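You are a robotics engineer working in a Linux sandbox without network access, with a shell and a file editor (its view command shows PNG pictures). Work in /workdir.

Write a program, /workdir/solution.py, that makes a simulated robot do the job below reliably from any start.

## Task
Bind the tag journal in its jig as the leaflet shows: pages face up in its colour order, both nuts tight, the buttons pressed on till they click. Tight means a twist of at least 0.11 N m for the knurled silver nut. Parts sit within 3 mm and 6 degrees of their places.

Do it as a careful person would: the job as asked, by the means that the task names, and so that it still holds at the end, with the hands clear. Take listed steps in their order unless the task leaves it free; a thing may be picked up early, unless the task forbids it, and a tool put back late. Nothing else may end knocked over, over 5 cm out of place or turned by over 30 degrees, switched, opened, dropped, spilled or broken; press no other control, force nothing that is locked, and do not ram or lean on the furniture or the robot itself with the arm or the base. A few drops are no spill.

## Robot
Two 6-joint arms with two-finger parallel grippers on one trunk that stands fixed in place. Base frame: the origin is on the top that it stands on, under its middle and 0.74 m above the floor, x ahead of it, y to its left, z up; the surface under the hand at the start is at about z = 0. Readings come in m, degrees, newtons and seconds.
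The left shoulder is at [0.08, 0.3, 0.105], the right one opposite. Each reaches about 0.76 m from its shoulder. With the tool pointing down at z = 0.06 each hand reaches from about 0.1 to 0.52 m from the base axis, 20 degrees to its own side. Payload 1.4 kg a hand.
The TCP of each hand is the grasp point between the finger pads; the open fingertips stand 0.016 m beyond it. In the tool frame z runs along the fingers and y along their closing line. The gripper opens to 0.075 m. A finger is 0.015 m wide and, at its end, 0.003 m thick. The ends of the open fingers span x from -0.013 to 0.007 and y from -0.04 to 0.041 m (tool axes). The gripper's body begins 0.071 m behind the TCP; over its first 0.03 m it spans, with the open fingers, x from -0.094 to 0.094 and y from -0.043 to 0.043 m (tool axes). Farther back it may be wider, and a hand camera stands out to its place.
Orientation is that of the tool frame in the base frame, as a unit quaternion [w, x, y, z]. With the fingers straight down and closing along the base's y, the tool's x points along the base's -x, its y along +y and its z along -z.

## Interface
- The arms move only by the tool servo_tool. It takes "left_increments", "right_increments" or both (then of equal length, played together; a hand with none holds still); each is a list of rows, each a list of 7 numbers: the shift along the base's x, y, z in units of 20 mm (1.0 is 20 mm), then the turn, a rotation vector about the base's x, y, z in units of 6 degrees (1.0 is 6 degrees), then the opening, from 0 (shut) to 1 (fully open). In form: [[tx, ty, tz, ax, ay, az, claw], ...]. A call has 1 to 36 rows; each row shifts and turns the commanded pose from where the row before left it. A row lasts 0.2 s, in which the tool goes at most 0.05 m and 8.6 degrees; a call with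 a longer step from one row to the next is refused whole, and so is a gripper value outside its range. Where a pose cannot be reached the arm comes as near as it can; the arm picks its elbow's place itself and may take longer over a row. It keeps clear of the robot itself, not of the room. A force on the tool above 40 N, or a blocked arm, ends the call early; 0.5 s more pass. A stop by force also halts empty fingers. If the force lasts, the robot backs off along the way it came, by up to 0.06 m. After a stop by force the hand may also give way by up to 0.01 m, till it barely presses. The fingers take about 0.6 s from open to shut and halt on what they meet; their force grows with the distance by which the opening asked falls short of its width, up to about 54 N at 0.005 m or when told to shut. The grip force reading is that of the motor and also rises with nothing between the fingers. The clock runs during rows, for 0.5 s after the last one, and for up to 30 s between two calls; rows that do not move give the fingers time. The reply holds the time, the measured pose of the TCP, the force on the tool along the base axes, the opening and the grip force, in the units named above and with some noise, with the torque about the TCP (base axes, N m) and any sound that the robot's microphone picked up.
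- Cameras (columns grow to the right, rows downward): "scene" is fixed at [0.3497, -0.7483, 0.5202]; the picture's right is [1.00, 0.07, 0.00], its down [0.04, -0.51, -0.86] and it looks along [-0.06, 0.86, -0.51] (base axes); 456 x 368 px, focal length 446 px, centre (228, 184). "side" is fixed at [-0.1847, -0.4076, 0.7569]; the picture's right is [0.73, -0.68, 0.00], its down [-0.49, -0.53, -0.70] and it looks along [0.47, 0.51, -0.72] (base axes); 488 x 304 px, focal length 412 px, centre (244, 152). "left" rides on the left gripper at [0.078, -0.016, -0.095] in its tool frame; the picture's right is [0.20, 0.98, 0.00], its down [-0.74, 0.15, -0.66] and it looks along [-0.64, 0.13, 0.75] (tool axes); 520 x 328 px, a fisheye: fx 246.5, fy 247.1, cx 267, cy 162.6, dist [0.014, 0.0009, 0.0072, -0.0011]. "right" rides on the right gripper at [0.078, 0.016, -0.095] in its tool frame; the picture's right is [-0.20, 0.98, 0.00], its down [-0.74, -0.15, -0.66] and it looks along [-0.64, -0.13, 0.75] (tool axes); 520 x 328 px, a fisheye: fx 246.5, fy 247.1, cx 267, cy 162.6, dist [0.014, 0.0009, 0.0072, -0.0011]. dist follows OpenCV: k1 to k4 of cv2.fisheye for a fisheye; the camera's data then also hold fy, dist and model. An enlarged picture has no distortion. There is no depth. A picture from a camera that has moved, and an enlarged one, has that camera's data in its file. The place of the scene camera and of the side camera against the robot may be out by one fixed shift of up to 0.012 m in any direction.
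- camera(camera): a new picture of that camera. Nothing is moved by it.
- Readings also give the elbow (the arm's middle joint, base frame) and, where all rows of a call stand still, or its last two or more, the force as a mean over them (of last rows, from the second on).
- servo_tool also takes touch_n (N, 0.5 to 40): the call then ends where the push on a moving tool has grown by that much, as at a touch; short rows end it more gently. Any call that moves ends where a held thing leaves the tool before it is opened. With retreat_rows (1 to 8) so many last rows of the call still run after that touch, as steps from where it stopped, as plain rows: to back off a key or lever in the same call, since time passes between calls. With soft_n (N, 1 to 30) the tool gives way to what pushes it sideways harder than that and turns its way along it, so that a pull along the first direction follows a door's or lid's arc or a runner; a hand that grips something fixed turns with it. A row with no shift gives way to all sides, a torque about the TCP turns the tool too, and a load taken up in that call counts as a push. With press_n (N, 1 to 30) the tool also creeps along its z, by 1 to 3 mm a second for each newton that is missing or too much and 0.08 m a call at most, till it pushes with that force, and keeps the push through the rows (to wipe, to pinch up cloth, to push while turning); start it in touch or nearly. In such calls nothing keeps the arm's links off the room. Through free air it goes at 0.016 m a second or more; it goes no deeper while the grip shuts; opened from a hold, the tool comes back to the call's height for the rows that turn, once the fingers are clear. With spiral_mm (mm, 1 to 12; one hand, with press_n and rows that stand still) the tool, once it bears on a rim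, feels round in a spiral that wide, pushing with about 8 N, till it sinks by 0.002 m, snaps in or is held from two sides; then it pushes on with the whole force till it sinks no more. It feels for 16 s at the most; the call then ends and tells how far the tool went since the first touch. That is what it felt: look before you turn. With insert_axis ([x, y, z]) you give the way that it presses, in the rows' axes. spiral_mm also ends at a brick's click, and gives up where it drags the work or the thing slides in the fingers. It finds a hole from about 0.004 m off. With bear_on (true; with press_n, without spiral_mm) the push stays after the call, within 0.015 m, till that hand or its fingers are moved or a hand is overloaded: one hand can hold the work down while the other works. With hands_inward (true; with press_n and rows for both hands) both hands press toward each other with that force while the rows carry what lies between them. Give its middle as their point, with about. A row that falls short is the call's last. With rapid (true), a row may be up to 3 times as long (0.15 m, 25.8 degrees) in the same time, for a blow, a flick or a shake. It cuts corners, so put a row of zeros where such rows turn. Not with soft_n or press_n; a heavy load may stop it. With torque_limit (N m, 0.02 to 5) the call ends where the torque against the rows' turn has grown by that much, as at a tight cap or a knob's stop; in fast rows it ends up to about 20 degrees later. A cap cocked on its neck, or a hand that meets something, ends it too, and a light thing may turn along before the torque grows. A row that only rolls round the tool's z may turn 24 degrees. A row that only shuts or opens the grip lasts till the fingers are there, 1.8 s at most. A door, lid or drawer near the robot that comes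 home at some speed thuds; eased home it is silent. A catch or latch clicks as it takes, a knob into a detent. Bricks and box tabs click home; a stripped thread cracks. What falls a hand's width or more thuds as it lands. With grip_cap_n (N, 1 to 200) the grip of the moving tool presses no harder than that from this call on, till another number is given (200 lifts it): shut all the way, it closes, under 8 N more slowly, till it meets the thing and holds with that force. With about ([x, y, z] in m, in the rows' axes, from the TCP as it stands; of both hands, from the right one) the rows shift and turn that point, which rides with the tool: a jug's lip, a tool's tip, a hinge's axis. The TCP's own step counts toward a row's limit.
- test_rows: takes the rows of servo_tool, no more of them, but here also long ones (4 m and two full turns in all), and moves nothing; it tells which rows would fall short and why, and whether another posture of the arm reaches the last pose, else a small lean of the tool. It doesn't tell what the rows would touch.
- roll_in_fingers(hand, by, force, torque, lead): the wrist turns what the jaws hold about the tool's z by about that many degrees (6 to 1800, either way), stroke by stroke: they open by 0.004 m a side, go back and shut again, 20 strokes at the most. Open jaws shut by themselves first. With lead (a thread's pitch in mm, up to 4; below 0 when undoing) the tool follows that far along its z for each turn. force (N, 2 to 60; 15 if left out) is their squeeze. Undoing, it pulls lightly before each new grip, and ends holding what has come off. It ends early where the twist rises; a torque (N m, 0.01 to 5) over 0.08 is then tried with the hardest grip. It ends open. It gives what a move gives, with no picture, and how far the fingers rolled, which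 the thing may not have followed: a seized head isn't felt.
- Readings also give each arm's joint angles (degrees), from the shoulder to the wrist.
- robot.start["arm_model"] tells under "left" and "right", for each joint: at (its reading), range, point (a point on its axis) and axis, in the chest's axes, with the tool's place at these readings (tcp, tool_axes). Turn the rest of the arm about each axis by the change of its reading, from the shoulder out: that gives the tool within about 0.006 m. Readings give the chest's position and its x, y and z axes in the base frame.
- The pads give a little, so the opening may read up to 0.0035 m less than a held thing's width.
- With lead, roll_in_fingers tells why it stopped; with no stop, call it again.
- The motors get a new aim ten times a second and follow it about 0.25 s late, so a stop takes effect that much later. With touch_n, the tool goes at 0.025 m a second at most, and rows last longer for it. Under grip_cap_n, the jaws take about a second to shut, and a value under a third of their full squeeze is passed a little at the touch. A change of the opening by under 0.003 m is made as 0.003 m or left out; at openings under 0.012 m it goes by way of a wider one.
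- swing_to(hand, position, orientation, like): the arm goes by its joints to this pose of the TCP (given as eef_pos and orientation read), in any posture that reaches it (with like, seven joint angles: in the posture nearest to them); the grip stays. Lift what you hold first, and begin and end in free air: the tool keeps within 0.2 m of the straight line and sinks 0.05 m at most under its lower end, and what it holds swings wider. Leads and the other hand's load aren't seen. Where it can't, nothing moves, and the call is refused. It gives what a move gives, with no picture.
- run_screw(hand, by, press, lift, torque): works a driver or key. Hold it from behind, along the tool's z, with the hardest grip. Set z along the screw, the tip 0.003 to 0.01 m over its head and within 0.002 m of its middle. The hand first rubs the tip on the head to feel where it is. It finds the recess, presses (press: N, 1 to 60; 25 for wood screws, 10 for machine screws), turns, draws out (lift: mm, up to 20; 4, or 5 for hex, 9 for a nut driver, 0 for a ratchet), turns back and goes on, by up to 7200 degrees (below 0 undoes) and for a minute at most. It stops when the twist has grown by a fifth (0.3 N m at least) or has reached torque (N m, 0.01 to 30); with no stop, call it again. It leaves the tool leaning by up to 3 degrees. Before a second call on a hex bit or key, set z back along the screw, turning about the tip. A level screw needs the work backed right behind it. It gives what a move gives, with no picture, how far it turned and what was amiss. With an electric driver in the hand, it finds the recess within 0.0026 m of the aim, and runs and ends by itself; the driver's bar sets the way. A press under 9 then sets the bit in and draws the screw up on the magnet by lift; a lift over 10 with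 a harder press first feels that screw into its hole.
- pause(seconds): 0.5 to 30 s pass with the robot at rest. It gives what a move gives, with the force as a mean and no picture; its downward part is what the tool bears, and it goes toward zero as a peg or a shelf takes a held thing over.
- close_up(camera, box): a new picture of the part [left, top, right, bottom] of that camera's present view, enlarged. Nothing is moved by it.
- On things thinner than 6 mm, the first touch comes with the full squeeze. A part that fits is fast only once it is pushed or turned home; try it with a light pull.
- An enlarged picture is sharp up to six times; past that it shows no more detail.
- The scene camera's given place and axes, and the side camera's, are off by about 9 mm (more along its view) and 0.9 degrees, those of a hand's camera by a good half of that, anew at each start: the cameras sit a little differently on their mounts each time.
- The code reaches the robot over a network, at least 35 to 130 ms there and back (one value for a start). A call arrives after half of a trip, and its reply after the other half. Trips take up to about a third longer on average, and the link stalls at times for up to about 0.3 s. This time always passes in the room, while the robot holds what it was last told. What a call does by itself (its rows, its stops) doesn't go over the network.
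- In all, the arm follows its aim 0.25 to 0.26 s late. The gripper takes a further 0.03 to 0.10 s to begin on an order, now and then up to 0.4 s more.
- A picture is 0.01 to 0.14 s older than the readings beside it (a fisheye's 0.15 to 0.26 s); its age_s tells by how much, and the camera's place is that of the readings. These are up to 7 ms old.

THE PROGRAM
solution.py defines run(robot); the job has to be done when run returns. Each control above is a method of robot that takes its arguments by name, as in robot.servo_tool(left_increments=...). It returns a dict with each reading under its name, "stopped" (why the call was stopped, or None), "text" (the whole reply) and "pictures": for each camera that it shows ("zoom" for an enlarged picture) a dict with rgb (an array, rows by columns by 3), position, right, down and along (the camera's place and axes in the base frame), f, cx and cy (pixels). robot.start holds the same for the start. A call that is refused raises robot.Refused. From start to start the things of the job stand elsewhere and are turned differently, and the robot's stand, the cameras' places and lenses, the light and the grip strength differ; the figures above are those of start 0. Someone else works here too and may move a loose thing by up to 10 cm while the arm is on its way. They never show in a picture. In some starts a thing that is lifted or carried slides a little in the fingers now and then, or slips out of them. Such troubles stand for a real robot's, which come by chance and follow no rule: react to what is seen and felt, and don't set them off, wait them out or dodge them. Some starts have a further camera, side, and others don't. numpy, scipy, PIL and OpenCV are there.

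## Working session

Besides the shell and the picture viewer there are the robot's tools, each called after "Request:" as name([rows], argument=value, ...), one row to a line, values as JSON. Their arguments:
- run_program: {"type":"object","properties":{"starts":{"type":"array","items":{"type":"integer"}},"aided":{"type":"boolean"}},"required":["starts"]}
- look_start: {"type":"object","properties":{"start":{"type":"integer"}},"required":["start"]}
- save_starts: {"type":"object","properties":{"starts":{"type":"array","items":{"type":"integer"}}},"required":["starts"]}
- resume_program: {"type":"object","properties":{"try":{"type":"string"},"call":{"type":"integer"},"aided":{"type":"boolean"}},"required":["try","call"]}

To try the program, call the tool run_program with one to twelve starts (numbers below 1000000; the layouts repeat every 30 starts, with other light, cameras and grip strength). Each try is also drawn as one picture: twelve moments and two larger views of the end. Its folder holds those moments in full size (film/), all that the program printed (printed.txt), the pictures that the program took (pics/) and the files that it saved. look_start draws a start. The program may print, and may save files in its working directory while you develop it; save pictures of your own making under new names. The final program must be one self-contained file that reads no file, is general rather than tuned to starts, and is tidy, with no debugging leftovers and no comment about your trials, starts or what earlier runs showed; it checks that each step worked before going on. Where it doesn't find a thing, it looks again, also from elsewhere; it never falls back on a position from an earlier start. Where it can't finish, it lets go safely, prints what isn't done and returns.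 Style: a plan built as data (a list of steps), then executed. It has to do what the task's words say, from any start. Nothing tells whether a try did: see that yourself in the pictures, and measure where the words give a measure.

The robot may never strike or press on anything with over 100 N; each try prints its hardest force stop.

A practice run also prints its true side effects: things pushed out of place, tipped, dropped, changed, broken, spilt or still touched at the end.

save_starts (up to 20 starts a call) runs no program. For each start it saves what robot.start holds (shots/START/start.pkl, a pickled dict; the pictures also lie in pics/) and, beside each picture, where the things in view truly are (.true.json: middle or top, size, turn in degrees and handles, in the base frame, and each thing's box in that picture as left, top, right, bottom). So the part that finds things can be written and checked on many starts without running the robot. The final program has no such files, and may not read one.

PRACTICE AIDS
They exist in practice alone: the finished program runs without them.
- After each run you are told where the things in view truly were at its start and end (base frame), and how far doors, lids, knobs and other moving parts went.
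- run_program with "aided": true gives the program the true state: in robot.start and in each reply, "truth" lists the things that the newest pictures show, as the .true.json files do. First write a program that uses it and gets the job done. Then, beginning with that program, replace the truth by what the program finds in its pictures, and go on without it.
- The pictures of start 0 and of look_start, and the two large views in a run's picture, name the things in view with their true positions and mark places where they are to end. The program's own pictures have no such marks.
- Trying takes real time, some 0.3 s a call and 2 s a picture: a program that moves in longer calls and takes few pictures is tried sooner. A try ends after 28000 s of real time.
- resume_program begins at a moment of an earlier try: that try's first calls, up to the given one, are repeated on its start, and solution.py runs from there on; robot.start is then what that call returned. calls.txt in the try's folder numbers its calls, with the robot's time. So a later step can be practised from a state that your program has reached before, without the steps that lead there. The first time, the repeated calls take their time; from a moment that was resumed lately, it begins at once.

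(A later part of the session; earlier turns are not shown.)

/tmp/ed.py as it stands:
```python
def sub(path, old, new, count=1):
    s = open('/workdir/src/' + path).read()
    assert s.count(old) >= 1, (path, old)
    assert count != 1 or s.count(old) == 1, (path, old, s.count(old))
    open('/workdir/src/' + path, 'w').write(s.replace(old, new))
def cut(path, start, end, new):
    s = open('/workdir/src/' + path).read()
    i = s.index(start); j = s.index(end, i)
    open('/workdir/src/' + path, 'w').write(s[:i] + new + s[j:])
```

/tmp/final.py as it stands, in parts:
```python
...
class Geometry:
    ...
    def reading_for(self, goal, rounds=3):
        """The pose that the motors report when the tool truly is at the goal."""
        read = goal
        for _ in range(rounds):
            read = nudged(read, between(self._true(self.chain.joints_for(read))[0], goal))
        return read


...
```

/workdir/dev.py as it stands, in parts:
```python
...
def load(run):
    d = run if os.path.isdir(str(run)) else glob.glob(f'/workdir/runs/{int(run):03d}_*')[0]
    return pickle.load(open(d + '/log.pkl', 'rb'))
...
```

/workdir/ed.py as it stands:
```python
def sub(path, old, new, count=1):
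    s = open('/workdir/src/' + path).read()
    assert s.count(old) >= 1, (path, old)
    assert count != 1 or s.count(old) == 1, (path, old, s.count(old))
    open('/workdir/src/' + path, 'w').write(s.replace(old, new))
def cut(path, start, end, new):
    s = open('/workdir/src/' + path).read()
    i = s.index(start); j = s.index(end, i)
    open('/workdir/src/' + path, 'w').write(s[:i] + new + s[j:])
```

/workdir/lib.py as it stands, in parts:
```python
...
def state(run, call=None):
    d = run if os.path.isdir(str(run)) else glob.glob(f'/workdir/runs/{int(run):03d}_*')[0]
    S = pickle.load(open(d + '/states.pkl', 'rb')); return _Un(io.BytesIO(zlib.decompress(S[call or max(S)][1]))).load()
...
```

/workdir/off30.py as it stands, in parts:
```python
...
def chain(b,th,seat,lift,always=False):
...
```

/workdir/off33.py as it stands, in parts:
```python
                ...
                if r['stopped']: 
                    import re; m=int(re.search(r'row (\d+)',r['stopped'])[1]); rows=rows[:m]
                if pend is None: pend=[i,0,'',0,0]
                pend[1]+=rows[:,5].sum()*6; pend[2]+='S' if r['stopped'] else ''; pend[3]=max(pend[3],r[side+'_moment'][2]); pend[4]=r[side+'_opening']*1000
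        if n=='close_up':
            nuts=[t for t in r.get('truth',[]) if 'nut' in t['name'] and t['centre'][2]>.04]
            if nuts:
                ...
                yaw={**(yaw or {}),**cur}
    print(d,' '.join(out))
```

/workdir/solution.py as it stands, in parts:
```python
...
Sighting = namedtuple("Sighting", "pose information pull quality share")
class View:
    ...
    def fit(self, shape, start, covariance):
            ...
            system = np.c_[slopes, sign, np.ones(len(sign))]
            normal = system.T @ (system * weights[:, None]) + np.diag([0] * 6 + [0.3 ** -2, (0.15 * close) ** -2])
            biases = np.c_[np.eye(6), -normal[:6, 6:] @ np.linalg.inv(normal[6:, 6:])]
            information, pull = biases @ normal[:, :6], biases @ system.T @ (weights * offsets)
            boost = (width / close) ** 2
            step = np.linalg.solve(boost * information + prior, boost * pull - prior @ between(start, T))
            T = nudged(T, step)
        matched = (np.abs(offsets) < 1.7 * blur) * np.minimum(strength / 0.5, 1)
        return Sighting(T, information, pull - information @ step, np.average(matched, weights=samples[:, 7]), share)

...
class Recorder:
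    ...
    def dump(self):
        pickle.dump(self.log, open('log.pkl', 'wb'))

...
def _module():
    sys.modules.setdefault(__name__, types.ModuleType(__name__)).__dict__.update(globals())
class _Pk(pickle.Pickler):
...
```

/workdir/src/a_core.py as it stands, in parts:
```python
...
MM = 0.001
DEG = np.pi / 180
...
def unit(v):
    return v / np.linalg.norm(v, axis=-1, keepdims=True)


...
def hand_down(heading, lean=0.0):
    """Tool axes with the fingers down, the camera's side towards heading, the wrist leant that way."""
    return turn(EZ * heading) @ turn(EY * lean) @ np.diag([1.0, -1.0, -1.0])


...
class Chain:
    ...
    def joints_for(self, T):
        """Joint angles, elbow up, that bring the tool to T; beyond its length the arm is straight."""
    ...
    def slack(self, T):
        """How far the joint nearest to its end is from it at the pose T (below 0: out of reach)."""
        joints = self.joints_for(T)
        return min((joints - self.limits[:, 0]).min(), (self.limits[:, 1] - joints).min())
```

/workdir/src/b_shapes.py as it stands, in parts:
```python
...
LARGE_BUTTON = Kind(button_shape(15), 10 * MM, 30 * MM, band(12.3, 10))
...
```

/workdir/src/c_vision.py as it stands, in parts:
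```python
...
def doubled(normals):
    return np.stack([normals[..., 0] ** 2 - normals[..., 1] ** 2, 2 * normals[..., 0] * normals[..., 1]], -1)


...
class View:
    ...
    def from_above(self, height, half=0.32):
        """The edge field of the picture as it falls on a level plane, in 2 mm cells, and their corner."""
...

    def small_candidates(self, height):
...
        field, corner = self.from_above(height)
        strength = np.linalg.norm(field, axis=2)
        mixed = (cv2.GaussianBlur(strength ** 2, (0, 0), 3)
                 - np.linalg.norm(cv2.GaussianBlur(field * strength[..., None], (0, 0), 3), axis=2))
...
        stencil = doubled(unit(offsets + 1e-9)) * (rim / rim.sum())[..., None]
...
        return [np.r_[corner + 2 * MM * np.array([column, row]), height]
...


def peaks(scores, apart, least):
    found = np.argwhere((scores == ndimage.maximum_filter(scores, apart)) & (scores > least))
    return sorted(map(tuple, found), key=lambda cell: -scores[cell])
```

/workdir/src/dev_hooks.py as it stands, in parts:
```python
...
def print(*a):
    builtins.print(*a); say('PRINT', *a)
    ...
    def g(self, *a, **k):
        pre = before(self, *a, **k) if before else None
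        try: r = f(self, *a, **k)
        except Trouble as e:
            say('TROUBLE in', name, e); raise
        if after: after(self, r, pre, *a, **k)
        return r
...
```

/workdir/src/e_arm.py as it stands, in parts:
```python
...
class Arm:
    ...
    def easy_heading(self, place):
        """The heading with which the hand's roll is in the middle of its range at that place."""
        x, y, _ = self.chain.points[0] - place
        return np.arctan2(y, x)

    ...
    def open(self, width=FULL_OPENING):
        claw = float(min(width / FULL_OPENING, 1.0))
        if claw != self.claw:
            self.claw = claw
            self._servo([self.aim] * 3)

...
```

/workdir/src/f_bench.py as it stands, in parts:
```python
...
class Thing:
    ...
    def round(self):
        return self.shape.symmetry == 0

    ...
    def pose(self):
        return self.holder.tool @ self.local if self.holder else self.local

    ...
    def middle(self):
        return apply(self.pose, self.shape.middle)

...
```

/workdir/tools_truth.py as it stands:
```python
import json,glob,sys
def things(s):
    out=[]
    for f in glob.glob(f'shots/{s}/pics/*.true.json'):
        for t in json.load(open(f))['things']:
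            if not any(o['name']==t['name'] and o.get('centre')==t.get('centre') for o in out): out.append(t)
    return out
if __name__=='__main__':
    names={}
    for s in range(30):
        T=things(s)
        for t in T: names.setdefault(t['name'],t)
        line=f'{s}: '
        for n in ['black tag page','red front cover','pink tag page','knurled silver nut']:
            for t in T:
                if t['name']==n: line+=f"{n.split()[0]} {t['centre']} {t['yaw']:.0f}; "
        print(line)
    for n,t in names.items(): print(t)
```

```bash
cd /workdir && python3 off33.py 29 | cut -c1-260 | head -60
```

```text
runs/029_start100 564:208>206(0.00) 571:208>205(0.01) 578:208>208(0.07) 585:208>198(0.07) 592:208>207(0.09) 599:208>198(0.05) 606:208>208(0.06) 613:208>197(0.04) 620:208>207(0.08) 627:208>197(0.12) 634:136S>125(0.00) 671:208>204(0.07) 678:208>207(0.06) 685:208
runs/029_start101 518:208>207(0.03) 525:208>207(0.02) 532:208>207(0.01) 539:208>202(0.08) 546:208>208(0.05) 553:208>207(0.06) 560:208>210(0.04) 567:208>207(0.06) 574:208>202(0.03) 581:208>208(0.06) 588:96S>77(0.00) 626:208>209(0.05) 633:208>201(0.02) 640:208>2
runs/029_start102 602:208>207(0.04) 609:208>208(0.02) 616:208>207(0.04) 623:208>199(0.09) 630:208>208(0.07) 637:208>203(0.03) 644:208>208(0.09) 651:208>207(0.06) 658:208>208(0.07) 665:208>207(0.06) 672:112S>97(0.00) 723:32>32(0.05) 730:32>30(0.06) 737:32>31(0.
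runs/029_start103 551:208>207(0.04) 558:208>201(0.06) 565:208>207(0.08) 572:208>205(0.04) 579:208>211(0.06) 586:24S>16(0.00) 625:208>207(0.08) 632:208>207(0.05) 639:208>207(0.05) 646:208>199(0.03) 653:208>208(0.06) 660:208>204(0.05) 667:208>211(0.05) 674:208>2
runs/029_start105 691:208>207(0.08) 698:208>204(0.09) 705:208>207(0.08) 712:208>197(0.06) 719:208>207(0.07) 726:208>198(0.05) 733:144S>134(0.00) 786:208>213(0.09) 793:208>207(0.08) 800:208>203(0.05) 807:208>206(0.06) 814:208>200(0.05) 821:208>208(0.07) 828:208
runs/029_start106 596:208>206(0.06) 603:208>206(0.08) 610:208>207(0.03) 617:208>199(0.06) 624:208>207(0.03) 631:208>197(0.08) 638:208>208(0.08) 645:208>197(0.07) 652:208>209(0.06) 659:208>195(0.08) 666:144S>137(0.00) 711:208>202(0.04) 718:208>208(0.05) 725:208
runs/029_start107 576:208>214(0.07) 583:208>208(0.05) 590:207>200(0.08) 597:208>208(0.05) 604:207>204(0.01) 611:208>214(0.05) 618:207>207(0.08) 625:208>200(0.04) 632:207>208(0.05) 639:208>197(0.08) 646:200S>156(0.00) 684:208>209(0.05) 691:208>207(0.04) 698:207
runs/029_start91 618:208>208(0.06) 625:208>206(0.06) 632:208>208(0.06) 639:208>197(0.04) 646:208>208(0.03) 653:208>199(0.06) 660:208>209(0.06) 667:208>197(0.03) 674:208>208(0.04) 681:208>195(0.12) 688:208>176(0.28) 725:208>214(0.03) 732:208>207(0.02) 739:208>2
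runs/029_start95 544:208>207(0.08) 551:208>207(0.05) 558:208>207(0.07) 565:208>198(0.06) 572:208>208(0.03) 579:208>206(0.06) 586:208>212(0.03) 593:208>207(0.06) 600:208>200(0.05) 607:208>208(0.05) 614:104S>84(0.00) 654:64>63(0.04) 661:64>67(0.09) 668:64>62(0.0
runs/029_start96 568:208>206(0.09) 575:208>207(0.03) 582:208>202(0.07) 589:208>207(0.09) 596:208>197(0.08) 603:208>208(0.09) 610:208>198(0.08) 617:208>208(0.06) 624:208>197(0.02) 631:208>206(0.13) 638:208>194(0.25) 678:208>197(0.05) 695:208>208(0.07) 702:208>2
runs/029_start97 552:208>211(0.04) 559:208>207(0.04) 566:208>205(0.05) 573:208>208(0.04) 580:208>207(0.05) 587:208S>208(0.00) 626:208>208(0.06) 633:208>207(0.01) 640:208>206(0.05) 647:208>208(0.07) 654:208>207(0.10) 661:208>207(0.06) 668:208>207(0.06) 675:208>
runs/029_start98 525:208>207(0.06) 532:208>207(0.09) 539:208>207(0.09) 546:208>201(0.07) 553:208>208(0.03) 560:208>196(0.06) 567:208>208(0.06) 574:208>197(0.03) 581:208>207(0.06) 588:208>198(0.08) 595:208>177(0.23) 672:208>210(0.06) 679:208>206(0.08) 686:208>2
```

```bash
cd /workdir && python3 - <<'E'
from ed import *
cut('c_vision.py','    def small_candidates','def peaks','''    def small_candidates(self, height):
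        """Places with edges in all directions within a small patch, or with a large button's rim; the best first."""
        field, corner = self.from_above(height)
        strength = np.linalg.norm(field, axis=2)
        mixed = (cv2.GaussianBlur(strength ** 2, (0, 0), 3)
                 - np.linalg.norm(cv2.GaussianBlur(field * strength[..., None], (0, 0), 3), axis=2))
        offsets = np.dstack(np.meshgrid(*[np.arange(-18, 19, 2) * MM] * 2))
        rim = np.exp(-0.5 * ((np.linalg.norm(offsets, axis=2) - LARGE_BUTTON.width / 2) / (1.2 * MM)) ** 2)
        stencil = doubled(unit(offsets + 1e-9)) * (rim / rim.sum())[..., None]
        ringed = sum(cv2.filter2D(field[..., k], -1, stencil[..., k]) for k in (0, 1))
        return [np.r_[corner + 2 * MM * np.array([column, row]), height]
                for row, column in peaks(np.maximum(mixed, ringed - 0.3), 11, 0.26)]


''')
E
cat > /tmp/t.py <<'E'
from lib import *
for s,call in ((102,714),(95,None),(96,668)):
    d=f'runs/029_start{s}'; S=pickle.load(open(d+'/states.pkl','rb')); call=[k for k in S if 'set on the second' in S[k][0][1]][0]; b=state(d,call)
    for side in ('first','second'):
        place=np.r_[b.nuts[side].middle[:2],b.posts.pose[2,3]+b.pile+.02]
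        for arm in b.bench.arms:
            H=arm.easy_heading(place)+np.arange(104,-105,-16)*DEG
            print(s,side,arm.side,(place/MM).round(),[round(arm.slack(pose(place,hand_down(h)))/DEG) for h in H],(arm.chain.joints_for(arm.geometry.reading_for(pose(place,hand_down(H[6]))))/DEG).round())
print((arm.chain.limits/DEG).round().tolist())
E
python3 /tmp/t.py 2>&1 || (cp /tmp/t.py t.py && python3 t.py); ./tr.py 029:96 668..690 -w 170 | grep -v "obs . \(jig\|posts\)"
```

```text
102 first left [334. -11.  74.] [15, 14, 12, 10, 8, 7, 6, 6, 7, 8, 10, 12, 14, 15] [48. 45. 53. 82. 87.  6.]
102 first right [334. -11.  74.] [16, 14, 13, 11, 10, 9, 8, 8, 9, 10, 11, 13, 14, 16] [47. 40. 62. 80. 90. -6.]
102 second left [370. -12.  74.] [12, 9, 7, 4, 1, -1, -3, -3, -1, 1, 4, 7, 9, 12] [44. 56. 33. 91. 87.  6.]
102 second right [370. -12.  74.] [12, 11, 9, 6, 4, 3, 2, 2, 3, 4, 6, 8, 10, 12] [43. 48. 48. 86. 90. -6.]
95 first left [331.  26.  74.] [18, 17, 16, 14, 13, 12, 11, 11, 12, 13, 14, 15, 17, 15] [44. 37. 67. 77. 91.  1.]
95 first right [331.  26.  74.] [15, 13, 11, 9, 6, 5, 4, 4, 5, 6, 9, 11, 13, 15] [51. 50. 46. 84. 88. -7.]
95 second left [367.  24.  74.] [15, 14, 12, 10, 8, 7, 6, 6, 7, 8, 10, 12, 13, 14] [40. 45. 54. 82. 91.  2.]
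95 second right [367.  24.  74.] [11, 9, 6, 2, -2, -6, -11, -11, -5, -1, 2, 6, 9, 11] [48. 65. 16. 98. 88. -7.]
96 first left [330.  37.  74.] [19, 19, 18, 17, 16, 15, 14, 14, 15, 16, 17, 18, 19, 20] [43. 34. 72. 74. 88.  9.]
96 first right [330.  37.  74.] [13, 11, 9, 6, 4, 2, 1, 1, 2, 4, 6, 9, 11, 13] [ 52.  51.  42.  87.  89. -11.]
96 second left [365.  36.  74.] [18, 16, 15, 13, 11, 10, 10, 10, 10, 11, 13, 15, 16, 18] [39. 42. 60. 79. 89.  9.]
96 second right [365.  36.  74.] [9, 6, 3, -1, -6, -12, -12, -12, -12, -6, -1, 3, 6, 9] [ 48.  66.  14. 100.  89. -11.]
[[-148.0, 173.0], [-88.0, 118.0], [22.0, 175.0], [-88.0, 88.0], [2.0, 178.0], [-118.0, 118.0]]
[668] obs r nut True q93 sh1.00 chi0 [-0.3 0.5 0.4 1.2 0.3 0.1] at [365.4 36.2 56.6] T[2,-2,0] y-62 t0
[668] SEATED nut [-0.1 0.1 -0.0 0.2 0.0 0.0]
[668] STATE 668 (18, 'set on the second nut')
[668] STEP tighten the second nut
[670] servo r 39 tool [271.4 -457.9 125.3] lag [1.1 2.0 0.2] F [3 -1 1] Mz -0.04 op 25.7 0.1
[672] servo l 37 tool [363.0 37.7 97.7] lag [-1.9 1.5 2.1] F [0 0 1] Mz -0.03 op 28.8 0.0
[673] obs l nut True q90 sh1.00 chi1 [0.3 0.0 0.0 -2.2 0.4 -0.0] at [365.0 36.2 54.7] T[2,-2,2] y-62 t0
[674] servo l 10 tool [363.8 35.6 74.8] lag [-1.6 -0.6 1.3] F [0 0 2] Mz -0.03 op 28.8 0.0
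[675] obs l nut True q87 sh1.00 chi2 [-0.5 -0.7 0.3 -2.0 0.0 0.0] at [365.4 36.1 54.7] T[2,-2,2] y-62 t0
[676] servo l 4 tool [364.9 36.3 74.0] lag [-0.7 0.1 0.4] F [-1 1 2] Mz 0.02 op 28.8 0.0
[677] servo l 5 200 tool [365.2 35.8 73.6] lag [-0.0 -0.4 -0.1] F [-1 1 1] Mz 0.01 op 14.6 54.0
[678] servo l 29 0.17 tool [365.0 37.3 72.3] lag [-0.4 0.7 0.8] F [3 -4 6] Mz 0.05 op 13.9 54.3
[679] servo l 3 tool [364.9 37.2 71.0] lag [-0.5 0.5 -0.5] F [-1 0 2] Mz 0.08 op 28.8 0.0
[680] obs l nut True q82 sh1.00 chi2 [0.3 1.0 1.5 2.3 -1.2 -0.1] at [365.5 36.1 55.1] T[0,-2,1] y101 t0
[681] servo l 29 tool [364.5 40.4 70.2] lag [-1.2 3.9 -3.3] F [4 -1 1] Mz -0.06 op 28.8 0.1
[682] obs l nut True q67 sh1.00 chi6 [-1.0 -1.7 0.6 2.7 -2.5 -0.3] at [365.2 35.9 55.0] T[1,-3,1] y102 t0
[683] servo l 6 tool [365.0 41.0 70.2] lag [-0.2 5.1 -3.5] F [4 0 0] Mz -0.08 op 29.0 0.9
[684] servo l 5 200 tool [374.2 45.4 70.3] lag [9.2 7.1 -1.8] F [6 2 2] Mz -0.03 op 0.0 41.3
[684] PRINT tighten the second nut: the fingers did not close on the nut
[685] servo l 3 tool [373.9 43.6 70.4] lag [8.9 5.3 -1.7] F [6 2 2] Mz -0.02 op 10.1 0.0
[686] servo l 9 tool [375.6 40.2 98.6] lag [1.9 -3.3 0.3] F [0 1 -2] Mz -0.07 op 10.1 0.0
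[687] servo r 7 tool [271.7 -458.7 125.5] lag [0.3 -0.8 0.2] F [-3 2 -2] Mz -0.03 op 25.7 0.0
[688] servo l 7 tool [365.2 34.0 97.2] lag [0.4 -2.2 1.7] F [1 0 2] Mz 0.04 op 10.1 0.1
[689] servo l 3 tool [365.1 34.0 95.8] lag [0.1 -1.1 -0.6] F [4 -2 1] Mz 0.03 op 29.0 0.0
[690] obs l nut True q93 sh1.00 chi1 [-0.4 -0.3 -0.4 -2.0 -0.4 -0.1] at [364.8 36.1 54.1] T[1,-3,2] y60 t0
```

```bash
cd /workdir && ./show.py 029:96 675 680 682 -c 3 -raw; cat > t.py <<'E'
from lib import *
L=load('runs/029_start96')
for i in range(676,686):
    n,k,r=L[i]
    if n=='servo_tool': print(i,round(r['time_s'],1),r['left_joint angles'],r['left_eef_pos'],r['left_moment'],np.array(k['left_increments'])[:,:3].sum(0).round(3)*20)
E
python3 t.py; ./tr.py 029:102 1262..1280 -w 170 | grep -v "obs . \(jig\|posts\)"
```

```text
676 1173.0 [34.0, 28.4, 0.0, 81.4, 70.4, 88.4, 100.0] [0.3672, 0.0348, 0.0718] [0.06, 0.0, 0.02] [ 0.46  0.24 -0.92]
677 1174.7 [34.0, 28.4, 0.0, 81.4, 70.3, 88.4, 100.1] [0.3675, 0.0343, 0.0715] [0.02, -0.04, 0.01] [0. 0. 0.]
678 1182.3 [46.2, 28.2, 0.0, 81.8, 70.0, 88.5, -95.6] [0.365, 0.0388, 0.0691] [0.04, 0.13, 0.05] [-2.12  3.34 -3.3 ]
679 1183.6 [46.2, 28.3, 0.0, 81.8, 70.0, 88.5, -95.7] [0.3649, 0.0386, 0.0678] [0.05, 0.05, 0.08] [0. 0. 0.]
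681 1190.2 [33.9, 29.3, 0.0, 80.7, 71.5, 89.5, 98.9] [0.3673, 0.0397, 0.0679] [0.09, 0.02, -0.06] [ 3.28 -3.16  3.42]
683 1192.1 [34.0, 29.0, 0.0, 81.1, 71.2, 89.6, 99.4] [0.367, 0.0392, 0.0682] [0.05, 0.05, -0.08] [-0.36 -2.98  1.68]
684 1193.8 [33.8, 28.7, 0.0, 81.2, 70.1, 92.2, 100.3] [0.3763, 0.0437, 0.0681] [0.18, -0.04, -0.03] [0. 0. 0.]
685 1195.2 [33.8, 28.7, 0.0, 81.2, 69.9, 91.7, 100.3] [0.376, 0.0419, 0.0682] [0.07, -0.02, -0.02] [0. 0. 0.]
[1262] servo r 4 tool [334.6 -12.4 73.5] lag [0.4 -0.8 -0.2] F [4 4 1] Mz -0.01 op 28.6 0.1
[1263] servo r 5 200 tool [334.7 -12.2 73.9] lag [0.3 -0.2 0.3] F [0 0 0] Mz -0.01 op 13.9 56.7
[1264] servo r 14 0.17 tool [334.5 -12.9 73.3] lag [0.5 -0.8 1.2] F [-6 -6 0] Mz 0.32 op 13.9 56.8
[1265] servo r 3 tool [333.5 -12.8 72.9] lag [-0.5 -0.6 0.7] F [1 1 2] Mz 0.04 op 29.0 0.0
[1266] obs r nut True q96 sh0.82 chi1 [1.0 0.5 -0.8 -0.5 0.9 0.0] at [334.2 -11.6 52.5] T[-3,-4,-1] y47 t0
[1267] servo r 14 tool [335.0 -10.4 72.7] lag [0.3 1.1 -1.1] F [1 1 -1] Mz -0.01 op 29.0 0.0
[1268] obs r nut True q89 sh0.82 chi1 [-0.5 0.8 -0.9 -0.6 -1.1 0.0] at [334.1 -11.5 52.4] T[-3,-5,-1] y47 t0
[1269] servo r 3 tool [334.5 -11.9 72.8] lag [0.3 -0.5 -0.9] F [0 0 -1] Mz -0.02 op 29.0 0.2
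[1270] servo r 5 200 tool [334.6 -12.4 72.9] lag [0.3 -0.7 -0.4] F [0 -1 0] Mz 0.04 op 14.2 56.8
[1271] servo r 14 0.17 tool [334.4 -11.4 73.1] lag [0.8 0.5 0.9] F [-6 -6 0] Mz 0.12 op 14.6 57.0
[1272] servo r 3 tool [333.7 -11.4 73.3] lag [0.1 0.5 1.1] F [-5 -5 -2] Mz 0.05 op 29.5 0.1
[1273] obs r nut True q97 sh0.83 chi1 [0.6 -0.1 -0.8 -0.2 1.1 -0.0] at [334.2 -11.5 52.3] T[-3,-4,-1] y28 t0
[1274] servo r 14 tool [334.1 -11.3 74.3] lag [-0.4 0.5 0.6] F [4 5 1] Mz -0.01 op 29.5 0.0
[1275] obs r nut True q91 sh0.82 chi1 [-0.4 0.8 -0.7 -0.5 -1.2 -0.0] at [334.2 -11.4 52.3] T[-3,-5,-1] y28 t0
[1276] servo r 3 tool [333.8 -12.5 74.2] lag [-0.4 -1.1 0.4] F [3 4 1] Mz 0.0 op 29.5 0.2
[1277] servo r 5 200 tool [335.0 -12.1 76.3] lag [1.0 -0.2 2.3] F [-1 -1 1] Mz -0.01 op 0.0 38.4
[1277] PRINT tighten the first nut: the fingers did not close on the nut
[1278] servo l 7 tool [271.3 457.2 125.6] lag [1.2 -1.1 0.4] F [3 2 1] Mz 0.0 op 66.4 0.0
[1279] servo r 3 tool [335.3 -11.6 75.4] lag [1.3 0.3 1.4] F [2 3 3] Mz 0.01 op 10.1 0.1
[1280] servo r 8 tool [336.8 -11.2 97.4] lag [1.5 0.3 -0.7] F [0 1 -2] Mz 0.0 op 10.1 0.0
```

View /workdir/pics/m.png

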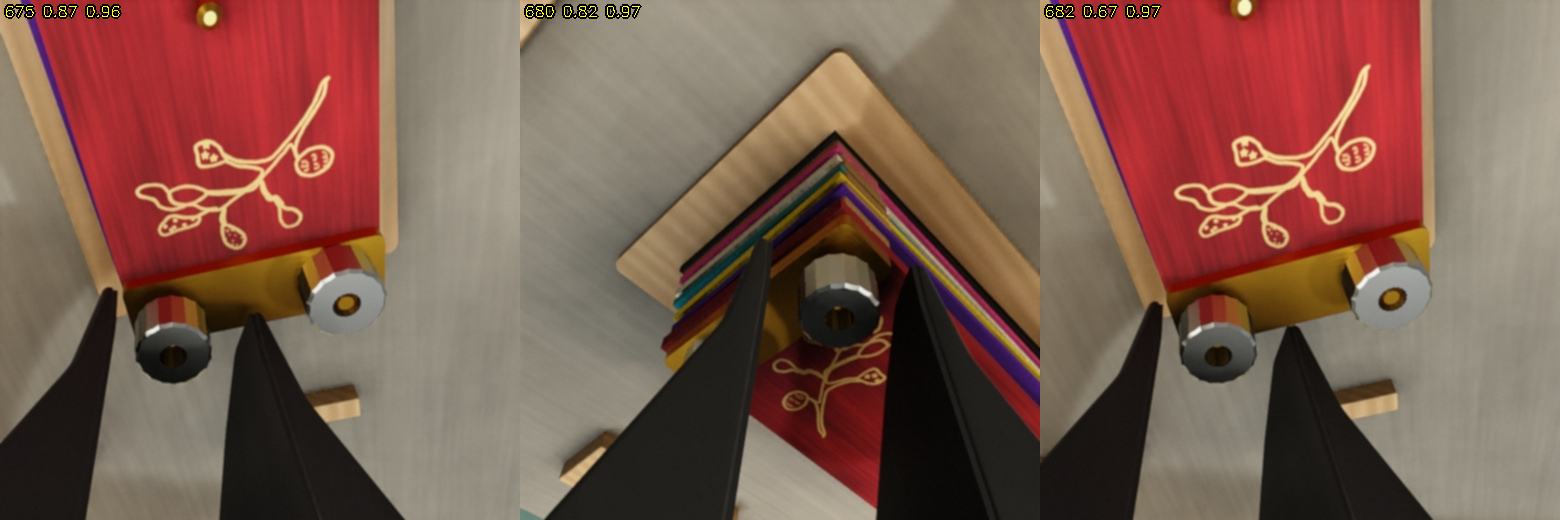

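```bash
cd /workdir && python3 - <<'E'
s=open('off33.py').read()
s=s.replace("    print(d,' '.join(out))","""    import re
    if pend: out.append(f"{pend[0]}:{-pend[1]:.0f}{pend[2]}>?({pend[3]:.2f})")
    steps=[int(x) for x in re.findall(r'\\[(\\d+)\\] STEP (?:run the|tighten)',open(d+'/trace.txt').read())]+[99999]
    G=[[o.split(':')[1] for o in out if a<int(o.split(':')[0])<b] for a,b in zip(steps,steps[1:])]
    print(d[-3:],' | '.join(f'n{len(g)} '+' '.join(g[-3 if k else -1:]).replace('(0.00)','').replace('(0.','(') for k,g in enumerate(G)))""")
open('off33.py','w').write(s)
E
python3 off33.py 29; python3 off33.py 27; ./tr.py 029:97 -g 'servo.* 0\.1[17] ' -w 260 | tail -4
```

```text
100 n11 136S>125 | n14 208>62(15) 16S>2 144S>7 | n2 128S>92 40S>5
101 n11 96S>77 | n12 208>209(04) 208>191(26) 64S>19 | n2 208>182(24) 208>18(38)
102 n11 112S>97 | n76 32>29(17) 32>-1(12) 32>28(28) | n5 88>19(12) 24S>3 88>7(28)
103 n6 24S>16 | n13 208>192(32) 208>48(22) 120S>8 | n7 208>198(06) 176S>170 120S>82
105 n7 144S>134 | n12 208>203(09) 144S>132 72S>38 | n5 208>208(07) 208>197(09) 64S>54
106 n11 144S>137 | n13 208>192(21) 40S>4 48S>7 | n2 208>127(28) 40S>-1
107 n11 200S>156 | n14 208>63(16) 207>13(25) 32S>2 | n3 208>106(29) 207>8(03) 56S>2(02)
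t91 n11 208>176(28) | n14 208>56(04) 208>14(24) 24S>3(02) | n3 208>108(18) 208>4(29) 24S>-1
t95 n11 104S>84 | n36 64>62(13) 56S>47 64>55(27) | n2 112S>93 208>89(26)
t96 n11 208>194(25) | n12 208>210(05) 168S>146 160S>65(06) | n3 208>96(26) 208>11(03) 136S>6
t97 n6 208S>208 | n12 208>198(09) 144S>127 24S>6 | n6 208>205(07) 208>205(32) 24S>0
t98 n11 208>177(23) | n14 208>62(21) 208>11(13) 208>21(25) | n2 72S>39 32S>2
t32 n11 208>197(27) | n60 40>37(20) 40S>29 40>20(34) | n2 24S>-3 32S>3
t33 n5 208S>206(01) | n12 208>211(06) 168S>129 48S>19 | n9 208>66(36) 208>13(02) 24S>-2
t34 n6 208S>206 | n13 208>179(17) 56S>17 207>70(31) | n8 128S>80 207>22(12) 208>13(27)
t37 n11 208>195(19) | n13 184S>161(02) 208>94(18) 208>20(34) | n3 208>108(11) 16S>2 208>18(33)
t39 n4 16S>1 | n12 208>208(10) 208>193(24) 40S>2 | n9 208>204(02) 176S>164 40S>10
t46 
t47 
t49 
t51 n11 208>178(18) | n12 208>207(07) 176S>155 24S>13 | n2 208S>73 208>13(29)
t53 n7 24S>5 | n12 208>208(16) 104S>85 56S>42 | n7 208>197(24) 208>56(09) 208>16(32)
t56 n1 24S>17 | n13 208>191(26) 208>51(13) 208>13(24) | n12 208>205(04) 152S>149 208>101(33)
t58 n11 112S>82 | n13 208>178(15) 208>88(27) 48S>4(01) | n3 208>187(31) 208>19(04) 56S>3(01)
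[726] servo l 29 0.17 tool [322.2 130.2 73.0] lag [0.5 1.7 0.7] F [3 -2 4] Mz 0.07 op 14.7 58.1
[733] servo l 29 0.17 tool [322.2 130.1 73.3] lag [0.1 1.0 1.1] F [0 -1 1] Mz 0.07 op 14.3 58.2
[740] servo l 29 0.17 tool [322.7 130.7 73.5] lag [-0.1 1.1 1.3] F [3 -3 5] Mz 0.32 op 14.3 57.7
[747] servo l 29 0.17 tool [322.0 130.3 73.9] lag [0.0 0.0 0.0] F [3 -1 2] Mz -0.02 op 13.7 58.0 stopped in row 4 (left hand): the torque grew by the amount asked; the commanded pose is n
```

```bash
cd /workdir && cat src/dev_rec.py dev.py build.sh; ls runs/029_start102/pics | head -8; ls runs/029_start102/pics | wc -l; tail -1 runs/029_start102/trace.txt; python3 - <<'E'
import pickle,glob,numpy as np
L=pickle.load(open('runs/029_start102/log.pkl','rb')); print(L[0][0],list(L[0][2].keys())[:30], list(L[0][2]['pictures'])); print(sum(bool(e[2].get('pictures')) for e in L))
E
```

```text
import pickle, time
class Recorder:
    def __init__(self, robot, jpeg=False):
        self._r = robot; self.start = robot.start; self.Refused = robot.Refused
        self.jpeg = jpeg
        self.log = [('start', {}, self._pack(robot.start))]
    def _pack(self, r):
        out = {k: v for k, v in r.items() if k != 'pictures'}
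        out['pictures'] = {}
        for k, p in r.get('pictures', {}).items():
            q = {a: b for a, b in p.items() if a != 'rgb'}
            im = np.ascontiguousarray(np.asarray(p['rgb'])[..., ::-1])
            q['png'] = (cv2.imencode('.jpg', im, [cv2.IMWRITE_JPEG_QUALITY, 96, cv2.IMWRITE_JPEG_SAMPLING_FACTOR, cv2.IMWRITE_JPEG_SAMPLING_FACTOR_444]) if self.jpeg else cv2.imencode('.png', im))[1].tobytes()
            out['pictures'][k] = q
        return out
    def __getattr__(self, name):
        f = getattr(self._r, name)
        def call(**kw):
            try:
                t0 = time.time(); r = f(**kw); r['wall'] = time.time() - t0
            except self.Refused as e:
                self.log.append((name, kw, {'refused': str(e), 'pictures': {}}))
                raise
            self.log.append((name, kw, self._pack(r)))
            return r
        return call
    def note(self, **kw):
        self.log[-1][2].setdefault('notes', []).append(kw)
    def dump(self):
        pickle.dump(self.log, open('log.pkl', 'wb'))
import pickle, glob, sys, os, cv2, numpy as np
np.set_printoptions(suppress=True, linewidth=170, precision=2)
def load(run):
    d = run if os.path.isdir(str(run)) else glob.glob(f'/workdir/runs/{int(run):03d}_*')[0]
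    return pickle.load(open(d + '/log.pkl', 'rb'))
def pic(entry, key=None):
    ps = entry[2]['pictures']; p = dict(ps[key] if key else list(ps.values())[0])
    p['rgb'] = cv2.imdecode(np.frombuffer(p['png'], np.uint8), 1)[..., ::-1].copy()
    return p
def sheet(ims, cols, name='m', scale=1.0):
    ims = [cv2.resize(np.ascontiguousarray(i), None, fx=scale, fy=scale, interpolation=cv2.INTER_CUBIC if scale > 1 else cv2.INTER_AREA) for i in ims]
    h = max(i.shape[0] for i in ims); w = max(i.shape[1] for i in ims)
    ims = [cv2.copyMakeBorder(i, 0, h - i.shape[0], 0, w - i.shape[1], cv2.BORDER_CONSTANT) for i in ims]
    while len(ims) % cols: ims.append(ims[0] * 0)
    cv2.imwrite(f'/workdir/pics/{name}.png', np.vstack([np.hstack(ims[i:i + cols]) for i in range(0, len(ims), cols)])[..., ::-1])
def label(im, text):
    im = np.ascontiguousarray(im)
    cv2.putText(im, text, (4, 16), 0, 0.5, (0, 0, 0), 3); cv2.putText(im, text, (4, 16), 0, 0.5, (255, 255, 0), 1)
    return im
#!/bin/bash
# usage: build.sh tail.py
cat src/[a-h]_*.py src/dev_rec.py src/dev_hooks.py "$@" > solution.py
python -c "import ast;ast.parse(open('solution.py').read())"
000_left.json
000_left.png
000_right.json
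000_right.png
000_scene.json
000_scene.png
000_side.json
000_side.png
876
[1375] cpu 152
start ['stopped', 'text', 'time_s', 'left_eef_pos', 'left_orientation', 'left_force', 'left_moment', 'left_opening', 'left_finger_force', 'left_joint angles', 'left_elbow', 'right_eef_pos', 'right_orientation', 'right_force', 'right_moment', 'right_opening', 'right_finger_force', 'right_joint angles', 'right_elbow', 'chest position', 'chest axes', 'truth', 'arm_model', 'pictures'] ['scene', 'right', 'left', 'side']
435
```

```bash
cd /workdir && cat > replay.py <<'E'
# replay.py RUNDIR: replays a run's own solution.py offline and records every accepted fit's quality / weakest direction
import sys,pickle,glob,cv2,os,numpy as np
d=os.path.abspath(sys.argv[1]); L=pickle.load(open(d+'/log.pkl','rb')); src=open(d+'/solution.py').read()
src=src[:src.index('import pickle, time\nclass Recorder')]
src=src.replace("        return Sighting(T, information,","""        seen, due = ((normals * w[:, None]).T @ normals + 2 * np.eye(2) for w in (matched * samples[:, 7], samples[:, 7]))
        FITS.append((np.average(matched, weights=samples[:, 7]), np.linalg.eigvals(np.linalg.solve(due, seen)).real.min(), share))
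        return Sighting(T, information,""")
files=sorted([f for f in glob.glob(d+'/pics/*.png') if not os.path.basename(f).startswith('000')],key=lambda f:int(os.path.basename(f).split('_')[0]))
class R:
    class Refused(Exception): pass
    i=0; k=0
    start=L[0][2]
    def __getattr__(s,name):
        def call(**kw):
            R.i+=1; n,k,r=L[R.i]; assert n==name,(R.i,n,name)
            r=dict(r); r['pictures']={a:dict(p) for a,p in r['pictures'].items()}
            for p in r['pictures'].values(): p['rgb']=cv2.imread(files[R.k])[...,::-1].copy(); R.k+=1
            return r
        return call
for k,p in R.start['pictures'].items(): p['rgb']=cv2.imread(f'{d}/pics/000_{k}.png')[...,::-1].copy()
G={'FITS':[],'__name__':'sol'}; exec(src,G); OUT=[]; obs=G['Bench'].observe
def observe(b,arm,picture,thing,*a,**k):
    G['FITS'].clear(); f=sys._getframe(1); who=f.f_code.co_name
    if who=='check': who=f.f_back.f_code.co_name
    r=obs(b,arm,picture,thing,*a,**k)
    if G['FITS']: OUT.append((R.i,who,thing.name,r,*max(G['FITS'])))
    return r
G['Bench'].observe=observe
try: G['run'](R())
except Exception as e: print('diverged',repr(e))
pickle.dump(OUT,open(d+'/fits.pkl','wb')); print(d,R.i,len(L))
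E
export OMP_NUM_THREADS=1 OPENBLAS_NUM_THREADS=1; time (for s in 102 100 105 101 96 91; do echo runs/029_start$s; done | xargs -P2 -n1 python3 replay.py 2>&1 | tail -20)
```

```text
Still running in the background as job /tmp/bash_jobs.1000/0da4d9cc61b8 (pid 8987).
```

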